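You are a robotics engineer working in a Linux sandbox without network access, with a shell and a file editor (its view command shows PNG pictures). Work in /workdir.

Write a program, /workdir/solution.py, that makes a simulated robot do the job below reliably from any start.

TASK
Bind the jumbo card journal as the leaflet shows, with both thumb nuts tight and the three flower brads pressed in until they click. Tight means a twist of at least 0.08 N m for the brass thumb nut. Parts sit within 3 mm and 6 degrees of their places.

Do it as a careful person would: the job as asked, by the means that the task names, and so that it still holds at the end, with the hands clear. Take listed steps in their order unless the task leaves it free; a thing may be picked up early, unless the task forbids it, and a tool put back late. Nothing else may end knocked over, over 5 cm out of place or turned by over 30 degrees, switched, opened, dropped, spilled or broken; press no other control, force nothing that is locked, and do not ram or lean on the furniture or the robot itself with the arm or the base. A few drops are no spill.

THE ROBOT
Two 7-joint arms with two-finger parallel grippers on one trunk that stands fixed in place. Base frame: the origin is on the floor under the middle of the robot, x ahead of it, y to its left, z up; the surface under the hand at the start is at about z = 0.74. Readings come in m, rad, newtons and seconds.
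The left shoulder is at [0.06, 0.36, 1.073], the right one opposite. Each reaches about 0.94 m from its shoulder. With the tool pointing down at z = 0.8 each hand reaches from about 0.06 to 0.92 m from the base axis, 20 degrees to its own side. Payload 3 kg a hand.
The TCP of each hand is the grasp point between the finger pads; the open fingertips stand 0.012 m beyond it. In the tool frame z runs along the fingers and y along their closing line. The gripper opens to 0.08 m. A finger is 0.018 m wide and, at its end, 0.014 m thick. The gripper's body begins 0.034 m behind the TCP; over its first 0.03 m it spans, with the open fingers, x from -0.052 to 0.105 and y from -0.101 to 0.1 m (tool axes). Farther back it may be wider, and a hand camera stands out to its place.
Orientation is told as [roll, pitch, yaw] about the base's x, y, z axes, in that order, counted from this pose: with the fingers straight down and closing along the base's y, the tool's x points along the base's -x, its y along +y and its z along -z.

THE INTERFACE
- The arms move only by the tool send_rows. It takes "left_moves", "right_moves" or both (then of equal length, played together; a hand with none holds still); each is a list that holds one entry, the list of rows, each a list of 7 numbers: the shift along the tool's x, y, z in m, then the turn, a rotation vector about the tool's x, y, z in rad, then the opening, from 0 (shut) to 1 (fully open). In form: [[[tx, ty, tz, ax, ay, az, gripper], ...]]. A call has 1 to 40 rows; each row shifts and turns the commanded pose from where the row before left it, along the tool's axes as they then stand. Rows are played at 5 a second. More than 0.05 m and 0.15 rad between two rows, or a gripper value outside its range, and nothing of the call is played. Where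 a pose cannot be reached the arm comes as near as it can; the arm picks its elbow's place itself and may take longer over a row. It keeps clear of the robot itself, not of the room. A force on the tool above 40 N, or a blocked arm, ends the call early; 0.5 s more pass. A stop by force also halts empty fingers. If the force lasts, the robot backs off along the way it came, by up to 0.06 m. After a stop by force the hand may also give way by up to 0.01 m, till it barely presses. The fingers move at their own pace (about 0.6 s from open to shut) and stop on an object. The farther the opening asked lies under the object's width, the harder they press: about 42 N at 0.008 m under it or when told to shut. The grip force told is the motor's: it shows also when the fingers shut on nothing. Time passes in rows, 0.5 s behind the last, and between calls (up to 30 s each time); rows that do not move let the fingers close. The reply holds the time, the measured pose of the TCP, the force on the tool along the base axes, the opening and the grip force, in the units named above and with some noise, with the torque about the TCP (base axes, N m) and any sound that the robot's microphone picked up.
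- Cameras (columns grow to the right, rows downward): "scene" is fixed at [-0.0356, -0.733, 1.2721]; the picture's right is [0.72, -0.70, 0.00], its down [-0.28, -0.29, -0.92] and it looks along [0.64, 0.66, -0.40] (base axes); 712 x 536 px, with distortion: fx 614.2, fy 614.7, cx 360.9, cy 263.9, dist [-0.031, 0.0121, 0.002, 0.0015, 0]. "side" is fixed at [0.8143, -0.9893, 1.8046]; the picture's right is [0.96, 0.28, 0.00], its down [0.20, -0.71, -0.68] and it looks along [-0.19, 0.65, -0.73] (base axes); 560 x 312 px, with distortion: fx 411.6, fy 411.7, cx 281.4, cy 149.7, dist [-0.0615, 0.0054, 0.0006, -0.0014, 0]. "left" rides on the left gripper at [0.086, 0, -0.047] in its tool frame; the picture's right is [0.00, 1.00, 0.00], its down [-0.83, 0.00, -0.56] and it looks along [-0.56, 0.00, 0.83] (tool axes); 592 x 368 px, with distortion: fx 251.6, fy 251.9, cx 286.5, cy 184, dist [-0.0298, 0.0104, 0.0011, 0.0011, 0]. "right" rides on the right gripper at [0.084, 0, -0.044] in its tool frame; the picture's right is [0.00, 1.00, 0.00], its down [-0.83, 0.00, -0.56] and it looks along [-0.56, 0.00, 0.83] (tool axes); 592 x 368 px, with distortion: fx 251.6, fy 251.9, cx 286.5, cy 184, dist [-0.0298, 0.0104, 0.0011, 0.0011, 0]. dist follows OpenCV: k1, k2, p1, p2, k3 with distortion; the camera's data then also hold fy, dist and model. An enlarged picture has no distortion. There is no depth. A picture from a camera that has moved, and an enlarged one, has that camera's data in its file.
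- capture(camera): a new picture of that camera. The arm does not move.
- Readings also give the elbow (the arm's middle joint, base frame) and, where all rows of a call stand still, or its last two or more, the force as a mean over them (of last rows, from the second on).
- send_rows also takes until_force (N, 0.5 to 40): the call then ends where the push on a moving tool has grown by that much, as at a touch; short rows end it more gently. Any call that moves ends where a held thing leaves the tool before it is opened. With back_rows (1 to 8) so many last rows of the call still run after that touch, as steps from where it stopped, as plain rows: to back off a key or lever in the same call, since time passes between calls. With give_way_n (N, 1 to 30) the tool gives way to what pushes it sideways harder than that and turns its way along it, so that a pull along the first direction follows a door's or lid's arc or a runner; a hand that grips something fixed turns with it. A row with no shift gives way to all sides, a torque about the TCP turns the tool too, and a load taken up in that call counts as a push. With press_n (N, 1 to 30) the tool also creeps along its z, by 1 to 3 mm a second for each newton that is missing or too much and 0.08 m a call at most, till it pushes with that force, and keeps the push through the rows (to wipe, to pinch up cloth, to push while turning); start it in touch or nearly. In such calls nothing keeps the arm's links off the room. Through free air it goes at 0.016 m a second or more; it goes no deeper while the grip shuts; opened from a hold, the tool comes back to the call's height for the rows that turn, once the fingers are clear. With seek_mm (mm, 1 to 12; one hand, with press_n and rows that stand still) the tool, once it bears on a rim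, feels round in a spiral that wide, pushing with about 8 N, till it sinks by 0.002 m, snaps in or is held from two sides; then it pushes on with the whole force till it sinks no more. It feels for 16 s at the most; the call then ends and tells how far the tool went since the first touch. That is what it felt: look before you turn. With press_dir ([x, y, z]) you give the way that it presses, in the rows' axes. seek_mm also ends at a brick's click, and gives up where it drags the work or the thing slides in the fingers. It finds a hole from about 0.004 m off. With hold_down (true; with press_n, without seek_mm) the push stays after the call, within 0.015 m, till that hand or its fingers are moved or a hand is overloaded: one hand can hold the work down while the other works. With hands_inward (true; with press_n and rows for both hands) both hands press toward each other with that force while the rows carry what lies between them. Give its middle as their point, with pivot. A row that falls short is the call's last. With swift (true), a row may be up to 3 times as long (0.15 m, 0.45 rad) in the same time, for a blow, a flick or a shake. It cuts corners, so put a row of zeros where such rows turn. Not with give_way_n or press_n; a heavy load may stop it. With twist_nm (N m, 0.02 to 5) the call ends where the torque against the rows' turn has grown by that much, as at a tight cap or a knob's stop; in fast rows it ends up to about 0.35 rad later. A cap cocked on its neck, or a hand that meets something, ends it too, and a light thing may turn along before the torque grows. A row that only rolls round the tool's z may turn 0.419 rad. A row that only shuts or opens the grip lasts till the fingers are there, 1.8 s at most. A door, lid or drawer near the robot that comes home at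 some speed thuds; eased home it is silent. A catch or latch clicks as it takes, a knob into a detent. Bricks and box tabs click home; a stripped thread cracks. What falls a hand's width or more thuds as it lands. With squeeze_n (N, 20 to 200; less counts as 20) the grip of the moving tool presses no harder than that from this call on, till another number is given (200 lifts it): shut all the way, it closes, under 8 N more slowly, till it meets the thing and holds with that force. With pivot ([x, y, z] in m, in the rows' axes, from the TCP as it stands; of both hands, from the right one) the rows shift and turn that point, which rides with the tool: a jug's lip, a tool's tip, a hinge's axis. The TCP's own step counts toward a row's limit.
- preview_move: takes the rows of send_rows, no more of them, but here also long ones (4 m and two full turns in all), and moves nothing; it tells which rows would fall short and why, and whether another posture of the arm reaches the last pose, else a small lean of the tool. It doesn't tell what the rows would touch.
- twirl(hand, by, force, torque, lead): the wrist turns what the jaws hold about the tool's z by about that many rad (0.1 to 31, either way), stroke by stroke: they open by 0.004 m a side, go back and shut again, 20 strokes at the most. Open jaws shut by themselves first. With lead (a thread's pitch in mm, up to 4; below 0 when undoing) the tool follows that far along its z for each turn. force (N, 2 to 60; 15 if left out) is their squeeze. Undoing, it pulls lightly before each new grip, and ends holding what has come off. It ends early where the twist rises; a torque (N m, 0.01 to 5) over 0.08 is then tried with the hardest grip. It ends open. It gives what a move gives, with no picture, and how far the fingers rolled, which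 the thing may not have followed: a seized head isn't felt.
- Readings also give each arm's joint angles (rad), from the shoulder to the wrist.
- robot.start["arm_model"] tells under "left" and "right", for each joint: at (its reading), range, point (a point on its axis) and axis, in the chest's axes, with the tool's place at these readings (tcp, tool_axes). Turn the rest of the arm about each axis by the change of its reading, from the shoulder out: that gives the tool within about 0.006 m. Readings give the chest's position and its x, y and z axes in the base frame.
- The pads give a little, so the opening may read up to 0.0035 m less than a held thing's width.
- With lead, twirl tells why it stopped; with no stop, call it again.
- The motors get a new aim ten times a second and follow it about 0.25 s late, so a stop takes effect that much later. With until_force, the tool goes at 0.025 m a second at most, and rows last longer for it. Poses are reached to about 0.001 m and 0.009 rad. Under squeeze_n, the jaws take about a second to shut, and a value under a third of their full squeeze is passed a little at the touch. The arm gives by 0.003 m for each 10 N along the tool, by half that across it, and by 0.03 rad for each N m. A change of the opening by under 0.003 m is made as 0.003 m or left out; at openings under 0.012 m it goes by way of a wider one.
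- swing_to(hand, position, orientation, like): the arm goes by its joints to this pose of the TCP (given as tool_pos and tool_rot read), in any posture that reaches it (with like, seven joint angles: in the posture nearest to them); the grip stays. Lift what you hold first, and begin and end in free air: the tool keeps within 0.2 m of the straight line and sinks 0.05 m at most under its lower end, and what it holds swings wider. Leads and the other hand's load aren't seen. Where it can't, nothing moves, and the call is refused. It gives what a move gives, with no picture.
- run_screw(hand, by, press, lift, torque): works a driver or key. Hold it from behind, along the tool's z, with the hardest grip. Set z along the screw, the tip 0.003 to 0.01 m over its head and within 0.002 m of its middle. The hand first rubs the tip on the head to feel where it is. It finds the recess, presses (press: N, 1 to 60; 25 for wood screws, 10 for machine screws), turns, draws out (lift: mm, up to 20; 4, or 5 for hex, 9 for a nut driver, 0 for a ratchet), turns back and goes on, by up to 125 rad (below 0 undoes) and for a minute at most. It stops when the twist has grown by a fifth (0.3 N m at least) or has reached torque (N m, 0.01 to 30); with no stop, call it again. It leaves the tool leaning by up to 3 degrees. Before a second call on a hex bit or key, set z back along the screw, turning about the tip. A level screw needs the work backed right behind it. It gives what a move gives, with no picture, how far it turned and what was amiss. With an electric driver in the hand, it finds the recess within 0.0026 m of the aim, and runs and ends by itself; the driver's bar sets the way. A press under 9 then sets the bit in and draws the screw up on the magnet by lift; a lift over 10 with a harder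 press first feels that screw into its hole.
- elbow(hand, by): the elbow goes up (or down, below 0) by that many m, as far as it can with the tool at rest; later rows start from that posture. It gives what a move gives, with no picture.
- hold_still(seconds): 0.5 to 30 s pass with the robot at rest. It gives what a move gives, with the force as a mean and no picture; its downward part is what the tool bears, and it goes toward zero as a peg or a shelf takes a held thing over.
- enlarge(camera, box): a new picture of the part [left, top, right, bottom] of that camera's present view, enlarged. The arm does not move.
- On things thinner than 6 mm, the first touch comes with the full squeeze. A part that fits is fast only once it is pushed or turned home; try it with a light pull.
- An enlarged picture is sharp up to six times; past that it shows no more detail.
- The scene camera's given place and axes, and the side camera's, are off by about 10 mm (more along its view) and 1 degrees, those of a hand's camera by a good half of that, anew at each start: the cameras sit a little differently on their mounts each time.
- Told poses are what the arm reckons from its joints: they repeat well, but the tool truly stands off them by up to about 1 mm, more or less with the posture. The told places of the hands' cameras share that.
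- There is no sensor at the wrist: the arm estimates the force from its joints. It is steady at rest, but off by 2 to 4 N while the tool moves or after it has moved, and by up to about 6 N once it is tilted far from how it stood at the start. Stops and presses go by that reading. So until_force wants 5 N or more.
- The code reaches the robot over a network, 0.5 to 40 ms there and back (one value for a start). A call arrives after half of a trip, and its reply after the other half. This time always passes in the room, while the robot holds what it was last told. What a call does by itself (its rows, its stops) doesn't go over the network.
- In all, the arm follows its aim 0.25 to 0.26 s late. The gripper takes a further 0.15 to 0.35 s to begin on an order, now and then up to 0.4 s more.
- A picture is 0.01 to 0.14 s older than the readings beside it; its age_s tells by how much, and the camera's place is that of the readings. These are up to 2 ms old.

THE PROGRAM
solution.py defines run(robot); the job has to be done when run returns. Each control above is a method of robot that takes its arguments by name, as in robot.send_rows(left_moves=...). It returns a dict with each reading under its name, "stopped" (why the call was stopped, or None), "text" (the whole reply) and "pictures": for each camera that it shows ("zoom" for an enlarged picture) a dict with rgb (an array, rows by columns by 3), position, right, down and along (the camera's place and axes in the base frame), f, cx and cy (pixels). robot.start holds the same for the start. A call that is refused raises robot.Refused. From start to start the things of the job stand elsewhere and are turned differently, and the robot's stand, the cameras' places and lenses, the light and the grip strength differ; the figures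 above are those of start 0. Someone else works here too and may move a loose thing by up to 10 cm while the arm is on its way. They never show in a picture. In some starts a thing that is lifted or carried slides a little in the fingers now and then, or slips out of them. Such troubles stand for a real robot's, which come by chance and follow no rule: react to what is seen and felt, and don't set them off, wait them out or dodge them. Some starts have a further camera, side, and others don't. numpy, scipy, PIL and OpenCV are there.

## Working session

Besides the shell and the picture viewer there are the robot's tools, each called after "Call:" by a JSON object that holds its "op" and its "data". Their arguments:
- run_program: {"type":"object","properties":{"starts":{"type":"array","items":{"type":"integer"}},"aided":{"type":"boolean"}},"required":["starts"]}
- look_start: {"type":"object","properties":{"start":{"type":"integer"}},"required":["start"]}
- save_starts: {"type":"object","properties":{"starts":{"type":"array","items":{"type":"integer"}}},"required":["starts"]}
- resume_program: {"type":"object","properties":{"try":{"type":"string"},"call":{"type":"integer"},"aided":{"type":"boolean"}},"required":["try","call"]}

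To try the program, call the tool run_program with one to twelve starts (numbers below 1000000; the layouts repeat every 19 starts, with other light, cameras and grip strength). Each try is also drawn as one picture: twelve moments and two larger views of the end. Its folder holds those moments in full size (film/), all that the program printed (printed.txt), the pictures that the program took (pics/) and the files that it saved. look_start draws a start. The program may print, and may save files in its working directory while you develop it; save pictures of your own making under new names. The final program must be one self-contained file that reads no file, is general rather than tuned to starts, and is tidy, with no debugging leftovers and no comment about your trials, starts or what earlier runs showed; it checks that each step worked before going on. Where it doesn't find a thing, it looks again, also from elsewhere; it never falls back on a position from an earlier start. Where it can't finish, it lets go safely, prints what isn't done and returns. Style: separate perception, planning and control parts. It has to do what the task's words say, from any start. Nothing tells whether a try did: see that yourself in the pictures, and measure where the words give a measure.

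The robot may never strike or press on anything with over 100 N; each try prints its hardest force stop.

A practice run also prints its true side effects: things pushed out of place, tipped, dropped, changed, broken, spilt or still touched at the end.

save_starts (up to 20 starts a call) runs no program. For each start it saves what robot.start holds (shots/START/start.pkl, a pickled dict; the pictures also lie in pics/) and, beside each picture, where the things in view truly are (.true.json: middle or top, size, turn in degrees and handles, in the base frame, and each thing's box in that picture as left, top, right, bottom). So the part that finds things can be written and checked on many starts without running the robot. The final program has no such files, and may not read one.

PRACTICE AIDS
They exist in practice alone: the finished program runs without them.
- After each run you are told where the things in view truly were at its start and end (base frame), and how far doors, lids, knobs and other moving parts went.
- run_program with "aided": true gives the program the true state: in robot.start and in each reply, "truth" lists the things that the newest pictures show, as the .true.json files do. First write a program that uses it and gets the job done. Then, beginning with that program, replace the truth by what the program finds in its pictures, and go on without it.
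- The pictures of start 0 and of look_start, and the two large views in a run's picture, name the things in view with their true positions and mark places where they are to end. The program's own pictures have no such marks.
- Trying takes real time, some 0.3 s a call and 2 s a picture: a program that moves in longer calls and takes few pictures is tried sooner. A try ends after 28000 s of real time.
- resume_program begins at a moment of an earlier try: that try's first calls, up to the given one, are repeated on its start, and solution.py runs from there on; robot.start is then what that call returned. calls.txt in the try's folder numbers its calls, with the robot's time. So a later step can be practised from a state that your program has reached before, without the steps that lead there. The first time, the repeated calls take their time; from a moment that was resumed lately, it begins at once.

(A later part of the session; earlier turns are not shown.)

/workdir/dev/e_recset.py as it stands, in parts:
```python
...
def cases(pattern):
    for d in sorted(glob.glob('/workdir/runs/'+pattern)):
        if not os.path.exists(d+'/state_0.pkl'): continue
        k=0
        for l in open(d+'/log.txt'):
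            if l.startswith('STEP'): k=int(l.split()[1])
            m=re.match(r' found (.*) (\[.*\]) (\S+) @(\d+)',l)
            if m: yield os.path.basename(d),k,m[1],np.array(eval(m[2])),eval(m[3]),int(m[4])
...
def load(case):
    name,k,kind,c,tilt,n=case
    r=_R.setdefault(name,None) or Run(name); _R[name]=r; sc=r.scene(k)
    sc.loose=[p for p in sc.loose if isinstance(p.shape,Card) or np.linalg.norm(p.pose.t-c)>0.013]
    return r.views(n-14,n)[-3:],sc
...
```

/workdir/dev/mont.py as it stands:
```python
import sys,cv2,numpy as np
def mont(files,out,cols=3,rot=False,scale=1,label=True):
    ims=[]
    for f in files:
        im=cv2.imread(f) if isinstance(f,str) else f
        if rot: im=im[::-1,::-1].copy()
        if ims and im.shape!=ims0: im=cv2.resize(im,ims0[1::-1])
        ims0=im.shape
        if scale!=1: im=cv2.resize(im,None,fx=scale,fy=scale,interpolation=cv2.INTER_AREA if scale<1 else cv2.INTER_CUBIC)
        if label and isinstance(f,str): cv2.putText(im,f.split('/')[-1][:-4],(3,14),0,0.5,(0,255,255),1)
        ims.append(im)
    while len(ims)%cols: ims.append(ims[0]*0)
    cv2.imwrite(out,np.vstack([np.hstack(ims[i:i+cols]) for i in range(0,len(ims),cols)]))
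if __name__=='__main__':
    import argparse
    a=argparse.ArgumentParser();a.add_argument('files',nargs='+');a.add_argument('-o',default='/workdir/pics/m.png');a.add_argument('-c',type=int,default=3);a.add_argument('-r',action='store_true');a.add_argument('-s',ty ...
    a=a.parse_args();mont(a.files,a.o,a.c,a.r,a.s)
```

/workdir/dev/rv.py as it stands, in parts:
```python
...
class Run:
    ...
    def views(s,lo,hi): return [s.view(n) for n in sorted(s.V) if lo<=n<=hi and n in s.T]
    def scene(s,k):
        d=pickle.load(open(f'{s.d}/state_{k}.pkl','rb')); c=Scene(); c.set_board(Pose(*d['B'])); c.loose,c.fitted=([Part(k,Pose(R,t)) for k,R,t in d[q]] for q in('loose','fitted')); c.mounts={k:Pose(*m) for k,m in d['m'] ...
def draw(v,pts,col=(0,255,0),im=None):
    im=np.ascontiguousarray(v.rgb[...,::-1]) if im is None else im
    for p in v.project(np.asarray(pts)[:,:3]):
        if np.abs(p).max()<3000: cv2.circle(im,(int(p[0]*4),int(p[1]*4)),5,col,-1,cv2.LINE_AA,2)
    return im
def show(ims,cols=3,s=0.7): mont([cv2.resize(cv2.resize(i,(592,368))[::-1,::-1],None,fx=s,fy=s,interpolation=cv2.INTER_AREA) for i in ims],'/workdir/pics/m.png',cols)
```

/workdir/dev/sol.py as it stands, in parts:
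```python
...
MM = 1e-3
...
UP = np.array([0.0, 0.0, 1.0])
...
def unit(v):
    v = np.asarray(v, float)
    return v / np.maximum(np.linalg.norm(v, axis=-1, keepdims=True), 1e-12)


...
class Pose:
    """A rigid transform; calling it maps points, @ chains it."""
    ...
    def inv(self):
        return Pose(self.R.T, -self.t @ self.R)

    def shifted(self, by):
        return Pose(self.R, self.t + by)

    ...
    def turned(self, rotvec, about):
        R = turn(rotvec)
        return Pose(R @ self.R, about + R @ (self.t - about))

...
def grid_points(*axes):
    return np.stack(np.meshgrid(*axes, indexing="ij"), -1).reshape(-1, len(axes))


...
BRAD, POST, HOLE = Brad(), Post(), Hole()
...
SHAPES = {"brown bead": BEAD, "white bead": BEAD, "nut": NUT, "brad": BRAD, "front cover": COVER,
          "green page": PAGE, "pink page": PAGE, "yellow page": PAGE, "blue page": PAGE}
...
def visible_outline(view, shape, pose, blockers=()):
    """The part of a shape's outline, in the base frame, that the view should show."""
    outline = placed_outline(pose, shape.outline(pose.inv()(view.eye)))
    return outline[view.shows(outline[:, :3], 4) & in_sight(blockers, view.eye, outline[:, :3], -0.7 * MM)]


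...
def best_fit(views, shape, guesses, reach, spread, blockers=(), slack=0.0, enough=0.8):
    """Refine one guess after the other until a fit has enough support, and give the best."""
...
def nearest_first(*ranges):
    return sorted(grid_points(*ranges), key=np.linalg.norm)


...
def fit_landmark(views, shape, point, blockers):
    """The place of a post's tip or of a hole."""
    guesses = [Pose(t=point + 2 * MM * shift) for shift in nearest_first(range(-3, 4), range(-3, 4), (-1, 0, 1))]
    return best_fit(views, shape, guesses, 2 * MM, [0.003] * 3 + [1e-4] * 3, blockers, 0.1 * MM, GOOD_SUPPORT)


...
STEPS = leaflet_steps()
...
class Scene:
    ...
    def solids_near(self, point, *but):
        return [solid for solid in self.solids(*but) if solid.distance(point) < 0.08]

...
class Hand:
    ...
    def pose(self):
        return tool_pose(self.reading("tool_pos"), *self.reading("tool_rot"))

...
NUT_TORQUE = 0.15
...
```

View /workdir/pics/m.png

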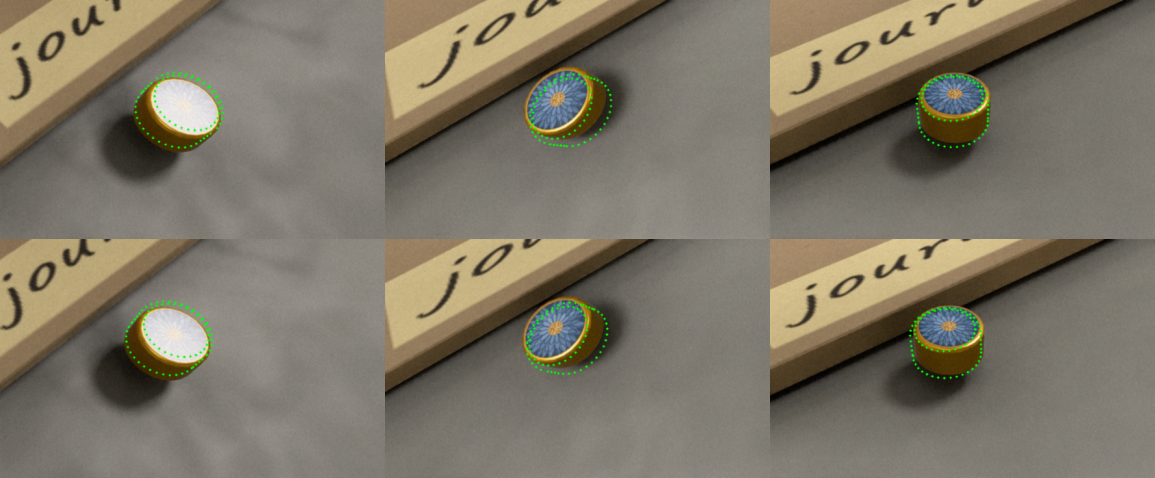

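```bash
cd /workdir && cat > dev/e_ba.py <<'EOF'
"""per run and hand: disagreement of the three close views of upright parts, and the mount change that explains it"""
from e_recset import *
from scipy.optimize import least_squares
import collections
D=collections.defaultdict(list)
for case in cases(sys.argv[1]):
    if case[2]=='None' or case[4]>3 or case[1]>0: continue
    vs,sc=load(case); sh=SHAPES[case[2]]; obs=[]
    for v in vs:
        ray=unit(case[3]-v.eye); a=unit(np.cross(ray,UP)); b=np.cross(ray,a)
        f=best_fit([v],sh,[Pose(t=case[3]+.002*(x*a+y*b)) for x,y in nearest_first((-1,0,1),(-1,0,1))],2*MM,[.003]*3+[1e-4]*3)
        if f.support>.7: obs.append((v.tool,unit(v.camera.inv()(f.pose.t))))
    m=vs[0].tool.inv()@vs[0].camera; h=min(sc.mounts,key=lambda k:np.linalg.norm(sc.mounts[k].t-m.t))
    if len(obs)==3: D[case[0],h].append((case[3],obs,m))
for (name,h),L in D.items():
    m0=L[0][2]
    def res(x,free):
        m=m0.turned(x[:3]*free,np.array([0,0,.003])).shifted(x[3:6]*free); out=[x[:3]/.02*.3e-3,x[3:6]/.0003*.3e-3]
        for i,(p,obs,_) in enumerate(L):
            for T,r in obs: q=(T@m).inv()(p+x[6+3*i:9+3*i]); out.append(np.cross(q,r))
        return np.concatenate(out)*1e3
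    a=least_squares(res,np.zeros(6+3*len(L)),args=(0,)); b=least_squares(res,np.zeros(6+3*len(L)),args=(1,))
    sup=[l.split()[-2] for l in open(f'runs/{name}/log.txt') if l.startswith('mount')]
    print(name[-7:],h[0],len(L),'rms %.2f -> %.2f'%tuple(np.sqrt((r.fun[6:]**2).mean()*3) for r in (a,b)),'mrad',(b.x[:3]*1e3).round(0),'mm',(b.x[3:6]*1e3).round(1),sup[0 if h=='left' else -1])
EOF
(dev/py dev/e_ba.py '017_start[34]*' > /tmp/a.txt 2>&1 & dev/py dev/e_ba.py '017_start[567]*' > /tmp/b.txt 2>&1; wait); cat /tmp/a.txt /tmp/b.txt
```

```text
Traceback (most recent call last):
  File "/workdir/dev/e_ba.py", line 24, in <module>
    print(name[-7:],h[0],len(L),'rms %.2f -> %.2f'%tuple(np.sqrt((r.fun[6:]**2).mean()*3) for r in (a,b)),'mrad',(b.x[:3]*1e3).round(0),'mm',(b.x[3:6]*1e3).round(1),sup[0 if h=='left' else -1])
                    ~^^^
TypeError: 'int' object is not subscriptable
Traceback (most recent call last):
  File "/workdir/dev/e_ba.py", line 24, in <module>
    print(name[-7:],h[0],len(L),'rms %.2f -> %.2f'%tuple(np.sqrt((r.fun[6:]**2).mean()*3) for r in (a,b)),'mrad',(b.x[:3]*1e3).round(0),'mm',(b.x[3:6]*1e3).round(1),sup[0 if h=='left' else -1])
                    ~^^^
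TypeError: 'int' object is not subscriptable
```

```bash
cd /workdir && sed -i "s/name\[-7:\],h\[0\]/name[-7:],'LR'[h<0]/; s/h=='left'/h>0/" dev/e_ba.py && (dev/py dev/e_ba.py '017_start[34]*' > /tmp/a.txt 2>&1 & dev/py dev/e_ba.py '017_start[567]*' > /tmp/b.txt 2>&1; wait); cat /tmp/a.txt /tmp/b.txt
```

```text
start39 R 14 rms 0.13 -> 0.12 mrad [ 0.  1. -0.] mm [-0. -0. -0.] s0.99/288
start41 L 2 rms 0.13 -> 0.11 mrad [2. 1. 2.] mm [ 0. -0. -0.] s1.00/288
start41 R 13 rms 0.14 -> 0.12 mrad [ 2. -1.  1.] mm [-0.  0.  0.] s1.00/240
start42 L 3 rms 1.51 -> 0.08 mrad [ 10.   9. -14.] mm [ 0.  0. -0.] s0.57/168
start42 R 11 rms 0.18 -> 0.13 mrad [ 2.  2. -1.] mm [ 0. -0. -0.] s1.00/288
start43 L 7 rms 0.30 -> 0.13 mrad [6. 5. 5.] mm [ 0.  0. -0.] s1.00/288
start43 R 8 rms 0.19 -> 0.10 mrad [ 1.  4. -1.] mm [ 0. -0. -0.] s0.99/288
start46 L 9 rms 0.15 -> 0.14 mrad [-3.  2. -1.] mm [-0.  0.  0.] s1.00/288
start46 R 6 rms 0.19 -> 0.11 mrad [ 0. -3.  2.] mm [ 0. -0. -0.] s1.00/288
start47 L 5 rms 0.21 -> 0.13 mrad [2. 2. 3.] mm [ 0.  0. -0.] s1.00/288
start47 R 7 rms 0.18 -> 0.13 mrad [ 2.  6. -0.] mm [ 0. -0.  0.] s1.00/188
start50 L 6 rms 0.19 -> 0.12 mrad [1. 3. 2.] mm [-0.  0.  0.] s0.97/288
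start50 R 9 rms 0.27 -> 0.13 mrad [-3.  5. -3.] mm [-0.  0.  0.] s1.00/288
start51 L 5 rms 0.13 -> 0.09 mrad [-0. -2.  1.] mm [0. 0. 0.] s1.00/288
start51 R 10 rms 0.24 -> 0.10 mrad [-0.  4. -3.] mm [ 0. -0.  0.] s1.00/288
start56 L 4 rms 0.21 -> 0.13 mrad [-2. -0.  1.] mm [ 0.  0. -0.] s1.00/288
start56 R 11 rms 0.25 -> 0.13 mrad [ 0.  1. -3.] mm [-0.1  0.   0.1] s1.00/288
start57 L 1 rms 0.16 -> 0.03 mrad [1. 6. 2.] mm [0. 0. 0.] s1.00/288
start57 R 13 rms 0.31 -> 0.16 mrad [-1. 10. -1.] mm [ 0. -0. -0.] s1.00/288
start64 R 14 rms 0.18 -> 0.16 mrad [-3. -0. -2.] mm [-0. -0.  0.] s1.00/288
start64 L 1 rms 0.24 -> 0.06 mrad [0. 3. 3.] mm [ 0.  0. -0.] s0.98/288
start73 L 5 rms 0.26 -> 0.14 mrad [ 3. -4.  4.] mm [ 0. -0. -0.] s1.00/288
start73 R 8 rms 0.16 -> 0.09 mrad [ 1.  1. -1.] mm [-0. -0.  0.] s1.00/288
```

```bash
cd /workdir && grep -h "^mount" runs/017_start42/log.txt; grep -h "^mount" runs/01[567]*/log.txt | awk '{print $(NF-1)}' | sort | head -8 | tr '\n' ' '; python3 dev/pic.py 017_start42 3-13 -s 0.55
```

```text
mount [94.54, 4.69, -37.4] s0.57/168 @9
mount [94.42, 5.85, -38.69] s0.81/172 @14
mount [83.25, 1.68, -46.43] s1.00/288 @20
s0.57/168 s0.81/172 s0.97/288 s0.98/288 s0.98/288 s0.98/288 s0.99/172 s0.99/180 
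```

View /workdir/pics/m.png

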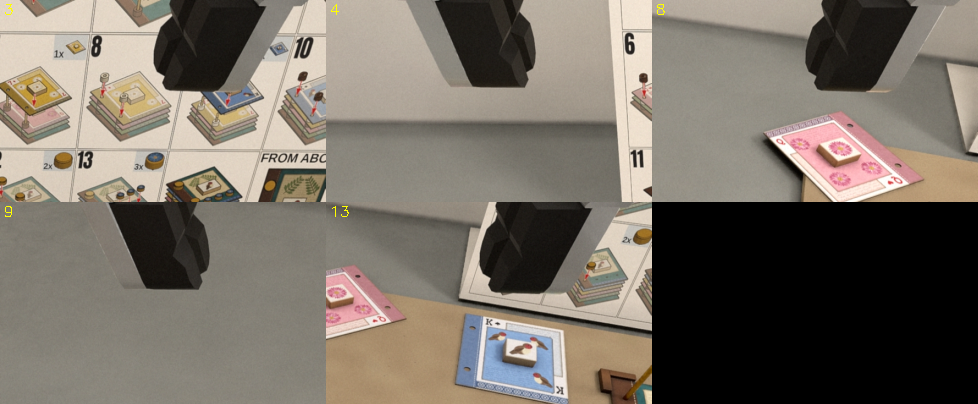

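```bash
cd /workdir; sed -n '/STEP 15/,/MISHAP/p' runs/017_start43/log.txt | grep -E "mark|lower" | cut -c1-90; cat > dev/e_post.py <<'EOF'
from rv import *
ims=[]
for name,n in (('017_start57',856),('017_start50',792)):
    r=Run(name); sc=r.scene(15); vs=r.views(n-12,n)[-3:]; p=sc.jig(STEPS[15].points)[0]; b=sc.solids_near(p)
    f=fit_landmark(vs,POST,p,b); ims+=[draw(v,visible_outline(v,POST,f.pose,b)) for v in vs]
    F=sorted((best_fit(vs,POST,[Pose(t=p+MM*s)],1*MM,[0.003]*3+[1e-4]*3,b,0.1*MM) for s in grid_points((-1.5,0,1.5),(-1.5,0,1.5),(-1,0,1))),key=lambda f:-f.support)
    print(((f.pose.t-p)*1e3).round(2),round(f.support,2),'best',((F[0].pose.t-p)*1e3).round(2),round(F[0].support,2),F[0].count)
show(ims,3,0.65)
EOF
dev/py dev/e_post.py
```

```text
  mark [-0.7, -0.8, 0.26] s0.71/144 @767
  lower True [0.83, -0.56, 1.23] [0.4, 0.9, 3.2] gap 19.0
  lower False [0.93, -0.56, 2.23] [0.0, 0.3, 4.7] gap 19.0
  lower True [0.14, -0.11, 1.08] [-0.1, 0.5, 2.4] gap 19.0
  lower True [0.76, -0.04, 1.15] [0.3, 0.5, 2.5] gap 19.0
  lower False [0.76, 0.06, 2.05] [-0.7, -0.3, 4.1] gap 19.0
[ 1.57 -0.65 -1.72] 0.71 best [ 1.52 -0.65  0.88] 0.86 113
[ 1.29  0.24 -3.1 ] 0.78 best [1.26 0.25 0.61] 0.82 132
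```

View /workdir/pics/m.png

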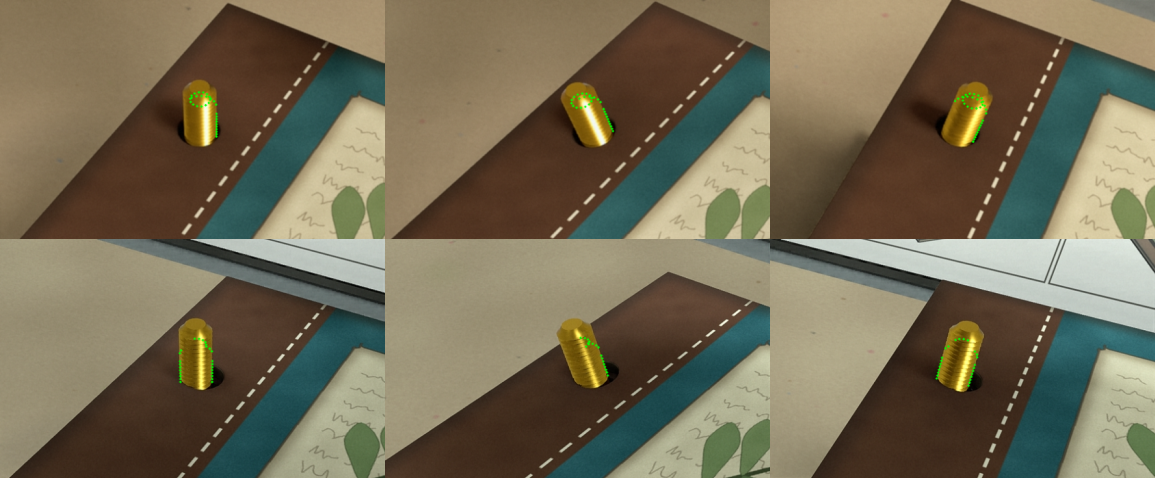

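```bash
cd /workdir; ls src dev; wc -l src/*
```

```text
dev:
base0.py
base1.py
build.sh
cal0.py
cal1.pkl
cal1.py
cal2.pkl
cal2.py
close0.pkl
close1.pkl
close13.pkl
close15.pkl
close17.pkl
close3.pkl
close4.pkl
close5.pkl
close6.pkl
close7.pkl
close8.pkl
close9.pkl
dimfit.py
dimfit2.py
e_37.py
e_ba.py
e_close.py
e_close2.py
e_gap.py
e_map.py
e_plan.py
e_post.py
e_rec.py
e_recset.py
e_shut.py
e_survey.py
ed.py
log.py
mock.py
mont.py
orb.py
ortho.py
pad.pkl
padfit.py
pic.py
py
recsum.sh
rv.py
sol.py
spy.py
t_close.py
t_orbit.py
t_phys.py
t_run1.py
t_run2.py
t_run3.py
t_survey.py
torque.py

src:
00_head.py
10_geometry.py
15_kit.py
20_views.py
22_survey.py
24_parts.py
26_fits.py
30_paths.py
32_grasps.py
34_steps.py
40_hand.py
42_arms.py
44_lookout.py
46_handling.py
50_job.py
    34 src/00_head.py
   210 src/10_geometry.py
   163 src/15_kit.py
   178 src/20_views.py
   168 src/22_survey.py
   125 src/24_parts.py
   111 src/26_fits.py
   134 src/30_paths.py
   184 src/32_grasps.py
   151 src/34_steps.py
   150 src/40_hand.py
    55 src/42_arms.py
   176 src/44_lookout.py
   239 src/46_handling.py
   124 src/50_job.py
  2202 total
```

```bash
cd /workdir; cat src/44_lookout.py src/26_fits.py
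```

```text
# ----------------------------------------------------------------------------
# Control: looking for things
# ----------------------------------------------------------------------------

SURVEY_Z = 1.11
# Rounds of camera stations: x, distance from the middle, pitch.
SURVEYS = (((0.5, 0.22, 0.45), (0.65, 0.22, 0.0)), ((0.56, 0.34, 0.45), (0.7, 0.3, 0.1)), ((0.45, 0.15, 0.45), (0.68, 0.15, 0.1)))


class Lookout:
    """Moves the hand cameras about to keep the scene up to date."""

    def __init__(self, arms, scene):
        self.arms, self.scene = arms, scene
        self.likenesses = {}

    def survey(self, stations):
        for hand in self.arms.hands.values():
            self.arms.park(hand)
        groups = []
        for (x, y, pitch), hand in product(stations, self.arms.hands.values()):
            tool = tool_pose((x, hand.side * y, SURVEY_Z), pitch=pitch) @ Pose(t=-CAMERA_PLACE)
            hand.opening = FULL_GAP
            self.arms.travel(hand, drawn_into_reach(hand.side, tool))
            groups.append(hand.look_all_over())
        return Plan(groups)

    def views_round(self, point, radius, distance=0.16):
        """Three views of a point from different sides, taken by the hand that is better placed."""
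        ready = self.arms.nearest(point)
        hand = self.arms.take(ready.side if ready.side * point[1] > -0.05 else -ready.side)
        hand.opening = FULL_GAP
        views = []
        for tool in plan_viewpoints(hand.side, hand.mount, point, self.scene.solids(), 3, distance):
            with suppress(Mishap):
                self.arms.travel(hand, tool)
                views.append(hand.look(point, radius))
        return views

    def inspect_spot(self, point):
        """Look closely at a point and add the small part that lies there to the scene."""
        views = self.views_round(point, 0.026)
        part = recognise(views, point, self.scene.solids_near(point)) if len(views) > 1 else None
        if part is None or self.scene.knows_part_at(part.pose.t):
            return None
        self.scene.loose.append(part)
        return part

    def fit_card(self, part):
        views = self.views_round(part.pose.t, 0.075, 0.2)
        guesses = self.likenesses[part.kind].guesses(views) if part.kind in self.likenesses else ()
        fit = fit_lying_card(views, part, self.scene.solids_near(part.pose.t, part), guesses)
        if fit.support > GOOD_SUPPORT and part.kind not in self.likenesses:
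            self.likenesses[part.kind] = Likeness(views, Part(part.kind, fit.pose))
        return fit

    def inspect_card(self, part):
        """Look closely at a card that is not in the scene, and add it if it lies about where its pose says."""
        fit = self.fit_card(part)
        if fit.support > FAIR_SUPPORT and np.linalg.norm(fit.pose.t - part.pose.t) > 0.03:
            fit = self.fit_card(Part(part.kind, fit.pose))
        if fit.support < FAIR_SUPPORT or self.scene.knows_card_at(fit.pose):
            return None
        self.scene.loose.append(Part(part.kind, fit.pose))
        return self.scene.loose[-1]

    def inspect(self, part):
        """Look anew at a part where it was last known to be."""
        if part in self.scene.loose:
            self.scene.loose.remove(part)
        return self.inspect_card(part) if isinstance(part.shape, Card) else self.inspect_spot(part.pose.t)

    def update_cards(self, plan):
        scene = self.scene
        scene.loose = [part for part in scene.loose if isinstance(part.shape, Round)]
        for kind in CARD_HUES:
            if scene.missing()[kind]:
                fit = plan.find_card(kind, [LEAFLET.moved(scene.board), BACK_COVER.sheet.moved(scene.jig)])
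                if fit.support < 0.8 and kind in self.likenesses:
                    fit = fit_lying_card(plan.views, Part(kind, fit.pose), (), self.likenesses[kind].guesses(plan.views))
                if fit.support > FAIR_SUPPORT:
                    scene.loose.append(Part(kind, fit.pose))

    def likely_spots(self, plan, near):
        """The spots that may be unknown small parts: the clear ones in an order that keeps the way short, then the others."""
        def doubt(spot):
            point, rounded = spot
            distance = np.linalg.norm((point - near)[:2]) if near is not None else 0.0
            return max(0.75 - rounded, 0) + 0.2 * self.scene.on_a_card(point) + 0.5 * distance - 0.001 * point[1]

        leaflet = LEAFLET.moved(self.scene.board)
        spots = [spot for spot in plan.find_spots(self.scene.solids()) if in_sight([leaflet], OVERHEAD, spot[0] - 0.03 * UP)]
        return [point for point, _ in sorted(spots, key=doubt)]

    def locate_board(self, plan):
        """Find the board in the plan, then more exactly by a close look at the nearer post."""
        scene, step = self.scene, STEPS[1]
        scene.set_board(plan.find_board())
        post = scene.seat(step).t
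        hand = self.arms.take(1 if post[1] > 0 else -1)
        for yaw in bearing(hand.side, post) + np.array([0, 0.8, -0.8]):
            with suppress(Mishap):
                seat = self.measure_seat(hand, step, tool_pose(post, yaw=yaw))
                scene.set_board(scene.board.shifted((seat.t - post) * (1, 1, 0)))
                return
        raise Unfinished("the binding posts are not to be seen")

    def search(self, content, near=None, small_parts=True):
        """Survey the table, from new stations each time, and look at what may be small parts until content() holds."""
        scene = self.scene
        for stations in SURVEYS:
            plan = self.survey(stations)
            if scene.board is None:
                self.locate_board(plan)
            self.update_cards(plan)
            in_vain = 0
            for point in self.likely_spots(plan, near) if small_parts else ():
                if in_vain < 8 and not content():
                    in_vain += not scene.knows_part_at(point) and not self.inspect_spot(point)
            if content():
                return

    def find_another(self, kind, near=None):
        """Search for a part of that kind which the scene does not hold yet."""
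        def newcomer():
            return next((part for part in self.scene.loose if part.kind == kind and part not in known), None)

        known, is_card = list(self.scene.loose), kind in CARD_HUES
        self.search(newcomer, near, not is_card)
        found = newcomer()
        return self.inspect(found) if found and is_card else found

    def find_again(self, part):
        """The part as it lies now, after it was set down, dropped or not found in its place."""
        found = self.inspect(part)
        if found and found.kind == part.kind:
            return found
        return self.find_another(part.kind, part.pose.t) if self.scene.missing()[part.kind] else None

    def measure_seat(self, hand, step, place):
        """Where the step's part is to sit, as seen by the hand that will put it there."""
        points = self.scene.jig(step.points)
        hand.opening = FULL_GAP
        views = []
        for tool in sorted(plan_sightings(hand.side, place), key=lambda tool: np.linalg.norm(tool.t - hand.pose.t)):
            self.arms.travel(hand, tool)
            views.append([hand.look(point - 0.005 * UP, 0.018) for point in points])
        fits = [fit_landmark(seen, step.landmark, point, self.scene.solids_near(point) if step.landmark is POST else ())
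                for point, seen in zip(points, zip(*views))]
        if min(fit.support for fit in fits) < FAIR_SUPPORT:
            raise Mishap("its place is not to be seen")
        return aligned_seat(step, self.scene.jig, np.array([fit.pose.t for fit in fits]))

    def sees_seated(self, part, step):
        """Whether a part is seen in the step's place, by a look from the nearest hand or, in doubt, from all round."""
        scene = self.scene
        seat = part.pose if scene.is_seated(step, part.pose) else scene.seat(step)
        radius = 0.08 if isinstance(part.shape, Card) else 0.02

        def shown_by(views):
            fit = fit_on_seat(views, part.shape, seat, scene.solids_near(seat.t, part))
            if fit.support < FAIR_SUPPORT or fit.pose.t[2] < seat.t[2] - 3 * MM or not scene.is_seated(step, fit.pose):
                return False
            part.pose = fit.pose
            scene.loose = [other for other in scene.loose if other is not part] + [part]
            return True

        return shown_by([self.arms.nearest(seat.t).look(seat.t, radius)]) or shown_by(self.views_round(seat.t, radius))

    def follow(self, part, step):
        """The part as it lies now, after it was handled for that step."""
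        if np.linalg.norm((part.pose.t - self.scene.seat(step).t)[:2]) < 0.015 and self.sees_seated(part, step):
            return part
        return self.find_again(part)


# ----------------------------------------------------------------------------
# Perception: things whose poses are roughly known
# ----------------------------------------------------------------------------

FAIR_SUPPORT = 0.55


def best_fit(views, shape, guesses, reach, spread, blockers=(), slack=0.0, enough=0.8):
    """Refine one guess after the other until a fit has enough support, and give the best."""
    best = None
    for guess in guesses:
        fit = refine(views, shape, guess, reach, spread, blockers, slack)
        fit = refine(views, shape, fit.pose, reach / 3, spread, blockers, slack)
        if best is None or fit.support > best.support:
            best = fit
        if best.support >= enough:
            break
    return best


def nearest_first(*ranges):
    return sorted(grid_points(*ranges), key=np.linalg.norm)


def fit_lying_card(views, part, blockers, other_guesses=()):
    """The pose of a card from close views, starting from a rough one."""
    guesses = [part.pose.turned(5 * DEG * np.array([x, y, 0]), part.pose.t).raised(5 * MM * z)
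               for x, y, z in nearest_first(*[(-1, 0, 1)] * 3)]
    return best_fit(views, part.shape, [*other_guesses, *guesses], 4 * MM, [0.005] * 3 + [0.1] * 3, blockers, 0.5 * MM, 0.75)


def fit_below(view, part, blockers):
    """The pose of a resting part from the hand that is about to take it."""
    return best_fit([view], part.shape, [part.pose], 2.5 * MM, [0.002, 0.002, 0.0004] + [0.02] * 3, blockers)


def fit_in_hand(views, shape, held):
    """The pose of a part in the tool frame; it may have slid along the pads and turned between them."""
    size = np.linalg.norm(shape.points, axis=1).max()
    guesses = (held.turned((0, spin * 4 * MM / size, 0), held(shape.handle.pose.t)).shifted(2.5 * MM * np.array([x, 0, z]))
               for x, z, spin in nearest_first(range(-3, 4), range(-2, 3), range(-2, 3)))
    return best_fit(views, shape, guesses, 1.8 * MM, [0.002, 0.0005, 0.002, 0.03, 0.12, 0.02],
                    enough=0.75 if isinstance(shape, Card) else 0.88)


def fit_landmark(views, shape, point, blockers):
    """The place of a post's tip or of a hole."""
    guesses = [Pose(t=point + 2 * MM * shift) for shift in nearest_first(range(-3, 4), range(-3, 4), (-1, 0, 1))]
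    return best_fit(views, shape, guesses, 2 * MM, [0.003] * 3 + [1e-4] * 3, blockers, 0.1 * MM, GOOD_SUPPORT)


def fit_on_seat(views, shape, seat, blockers):
    """The pose of a part that may sit higher or lower on its post or in its hole; a hole may have shifted with the cover."""
    aside = (-2, 0, 2) if shape is BRAD else (0,)
    guesses = [seat.shifted(MM * shift) for shift in nearest_first(aside, aside, (-1.9, 0, 1.9, 3.8))]
    return best_fit(views, shape, guesses, 2 * MM, [0.0004, 0.0004, 0.003] + [0.03] * 3, blockers)


def features(view):
    """The pixels and descriptors of a view's distinctive points."""
    found, descriptors = cv2.SIFT_create(contrastThreshold=0.02).detectAndCompute(view.rgb, None)
    return np.reshape([point.pt for point in found], (-1, 2)), descriptors if found else np.zeros((0, 128), np.float32)


class Likeness:
    """The print on a card's face, by which the card is known again however it has come to lie."""

    def __init__(self, views, part):
        self.shape, self.prints = part.shape, []
        for view in views:
            pixels, descriptors = features(view)
            eye, rays = part.pose.inv()(view.eye), view.rays(pixels) @ part.pose.R
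            points = eye - rays * eye[2] / rays[:, 2:]
            kept = (self.shape.sheet.distance(points) < MM) & in_sight([self.shape.handle], eye, points, MM)
            self.prints.append((points[kept], descriptors[kept]))
        self.colours = self.face_colours(views, part.pose)

    def face_colours(self, views, pose):
        """Log colours over the face as the view sees them that shows most of it; not a number where it is hidden."""
        points = pose(0.9 * self.shape.points[np.abs(self.shape.points[:, 2]) < 1e-6])
        view = max(views, key=lambda view: view.shows(points).sum())
        return np.where(view.shows(points)[:, None], np.log(view.colours(points) + 8), np.nan)

    def has_hue(self, view, pose):
        change = self.face_colours([view], pose) - self.colours
        change = change[np.isfinite(change[:, 0])]
        return len(change) > 0 and np.ptp(change.mean(0)) < 0.3

    def poses_in(self, view):
        """The poses that the print gives in a view, each with the number of points that agree on it."""
        pixels, descriptors = features(view)
        pairs = [np.r_[points[best.queryIdx], (pixels[best.trainIdx] - view.centre) / view.f]
                 for points, known in self.prints if min(len(known), len(descriptors)) > 1
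                 for best, second in cv2.BFMatcher().knnMatch(known, descriptors, 2) if best.distance < 0.85 * second.distance]
        if len(pairs) < 8:
            return []
        pairs = np.array(pairs)
        _, agree = cv2.findHomography(pairs[:, :2], pairs[:, 3:], cv2.RANSAC, 3 / view.f, maxIters=20000)
        pairs = pairs[agree.ravel() > 0]
        count = len(np.unique(pairs[:, 3:], axis=0))
        if count < 8:
            return []
        _, turns, shifts, _ = cv2.solvePnPGeneric(pairs[:, :3].copy(), pairs[:, 3:].copy(), np.eye(3), None, flags=cv2.SOLVEPNP_IPPE)
        poses = [view.camera @ Pose(turn(rotvec), shift.ravel()) for rotvec, shift in zip(turns, shifts)]
        return [(count, pose) for pose in poses if abs(pose.t[2] - BOARD_Z) < 0.1 and self.has_hue(view, pose)]

    def guesses(self, views):
        found = [item for view in views for item in self.poses_in(view)]
        return [pose for _, pose in sorted(found, key=lambda item: -item[0])[:4]]
```

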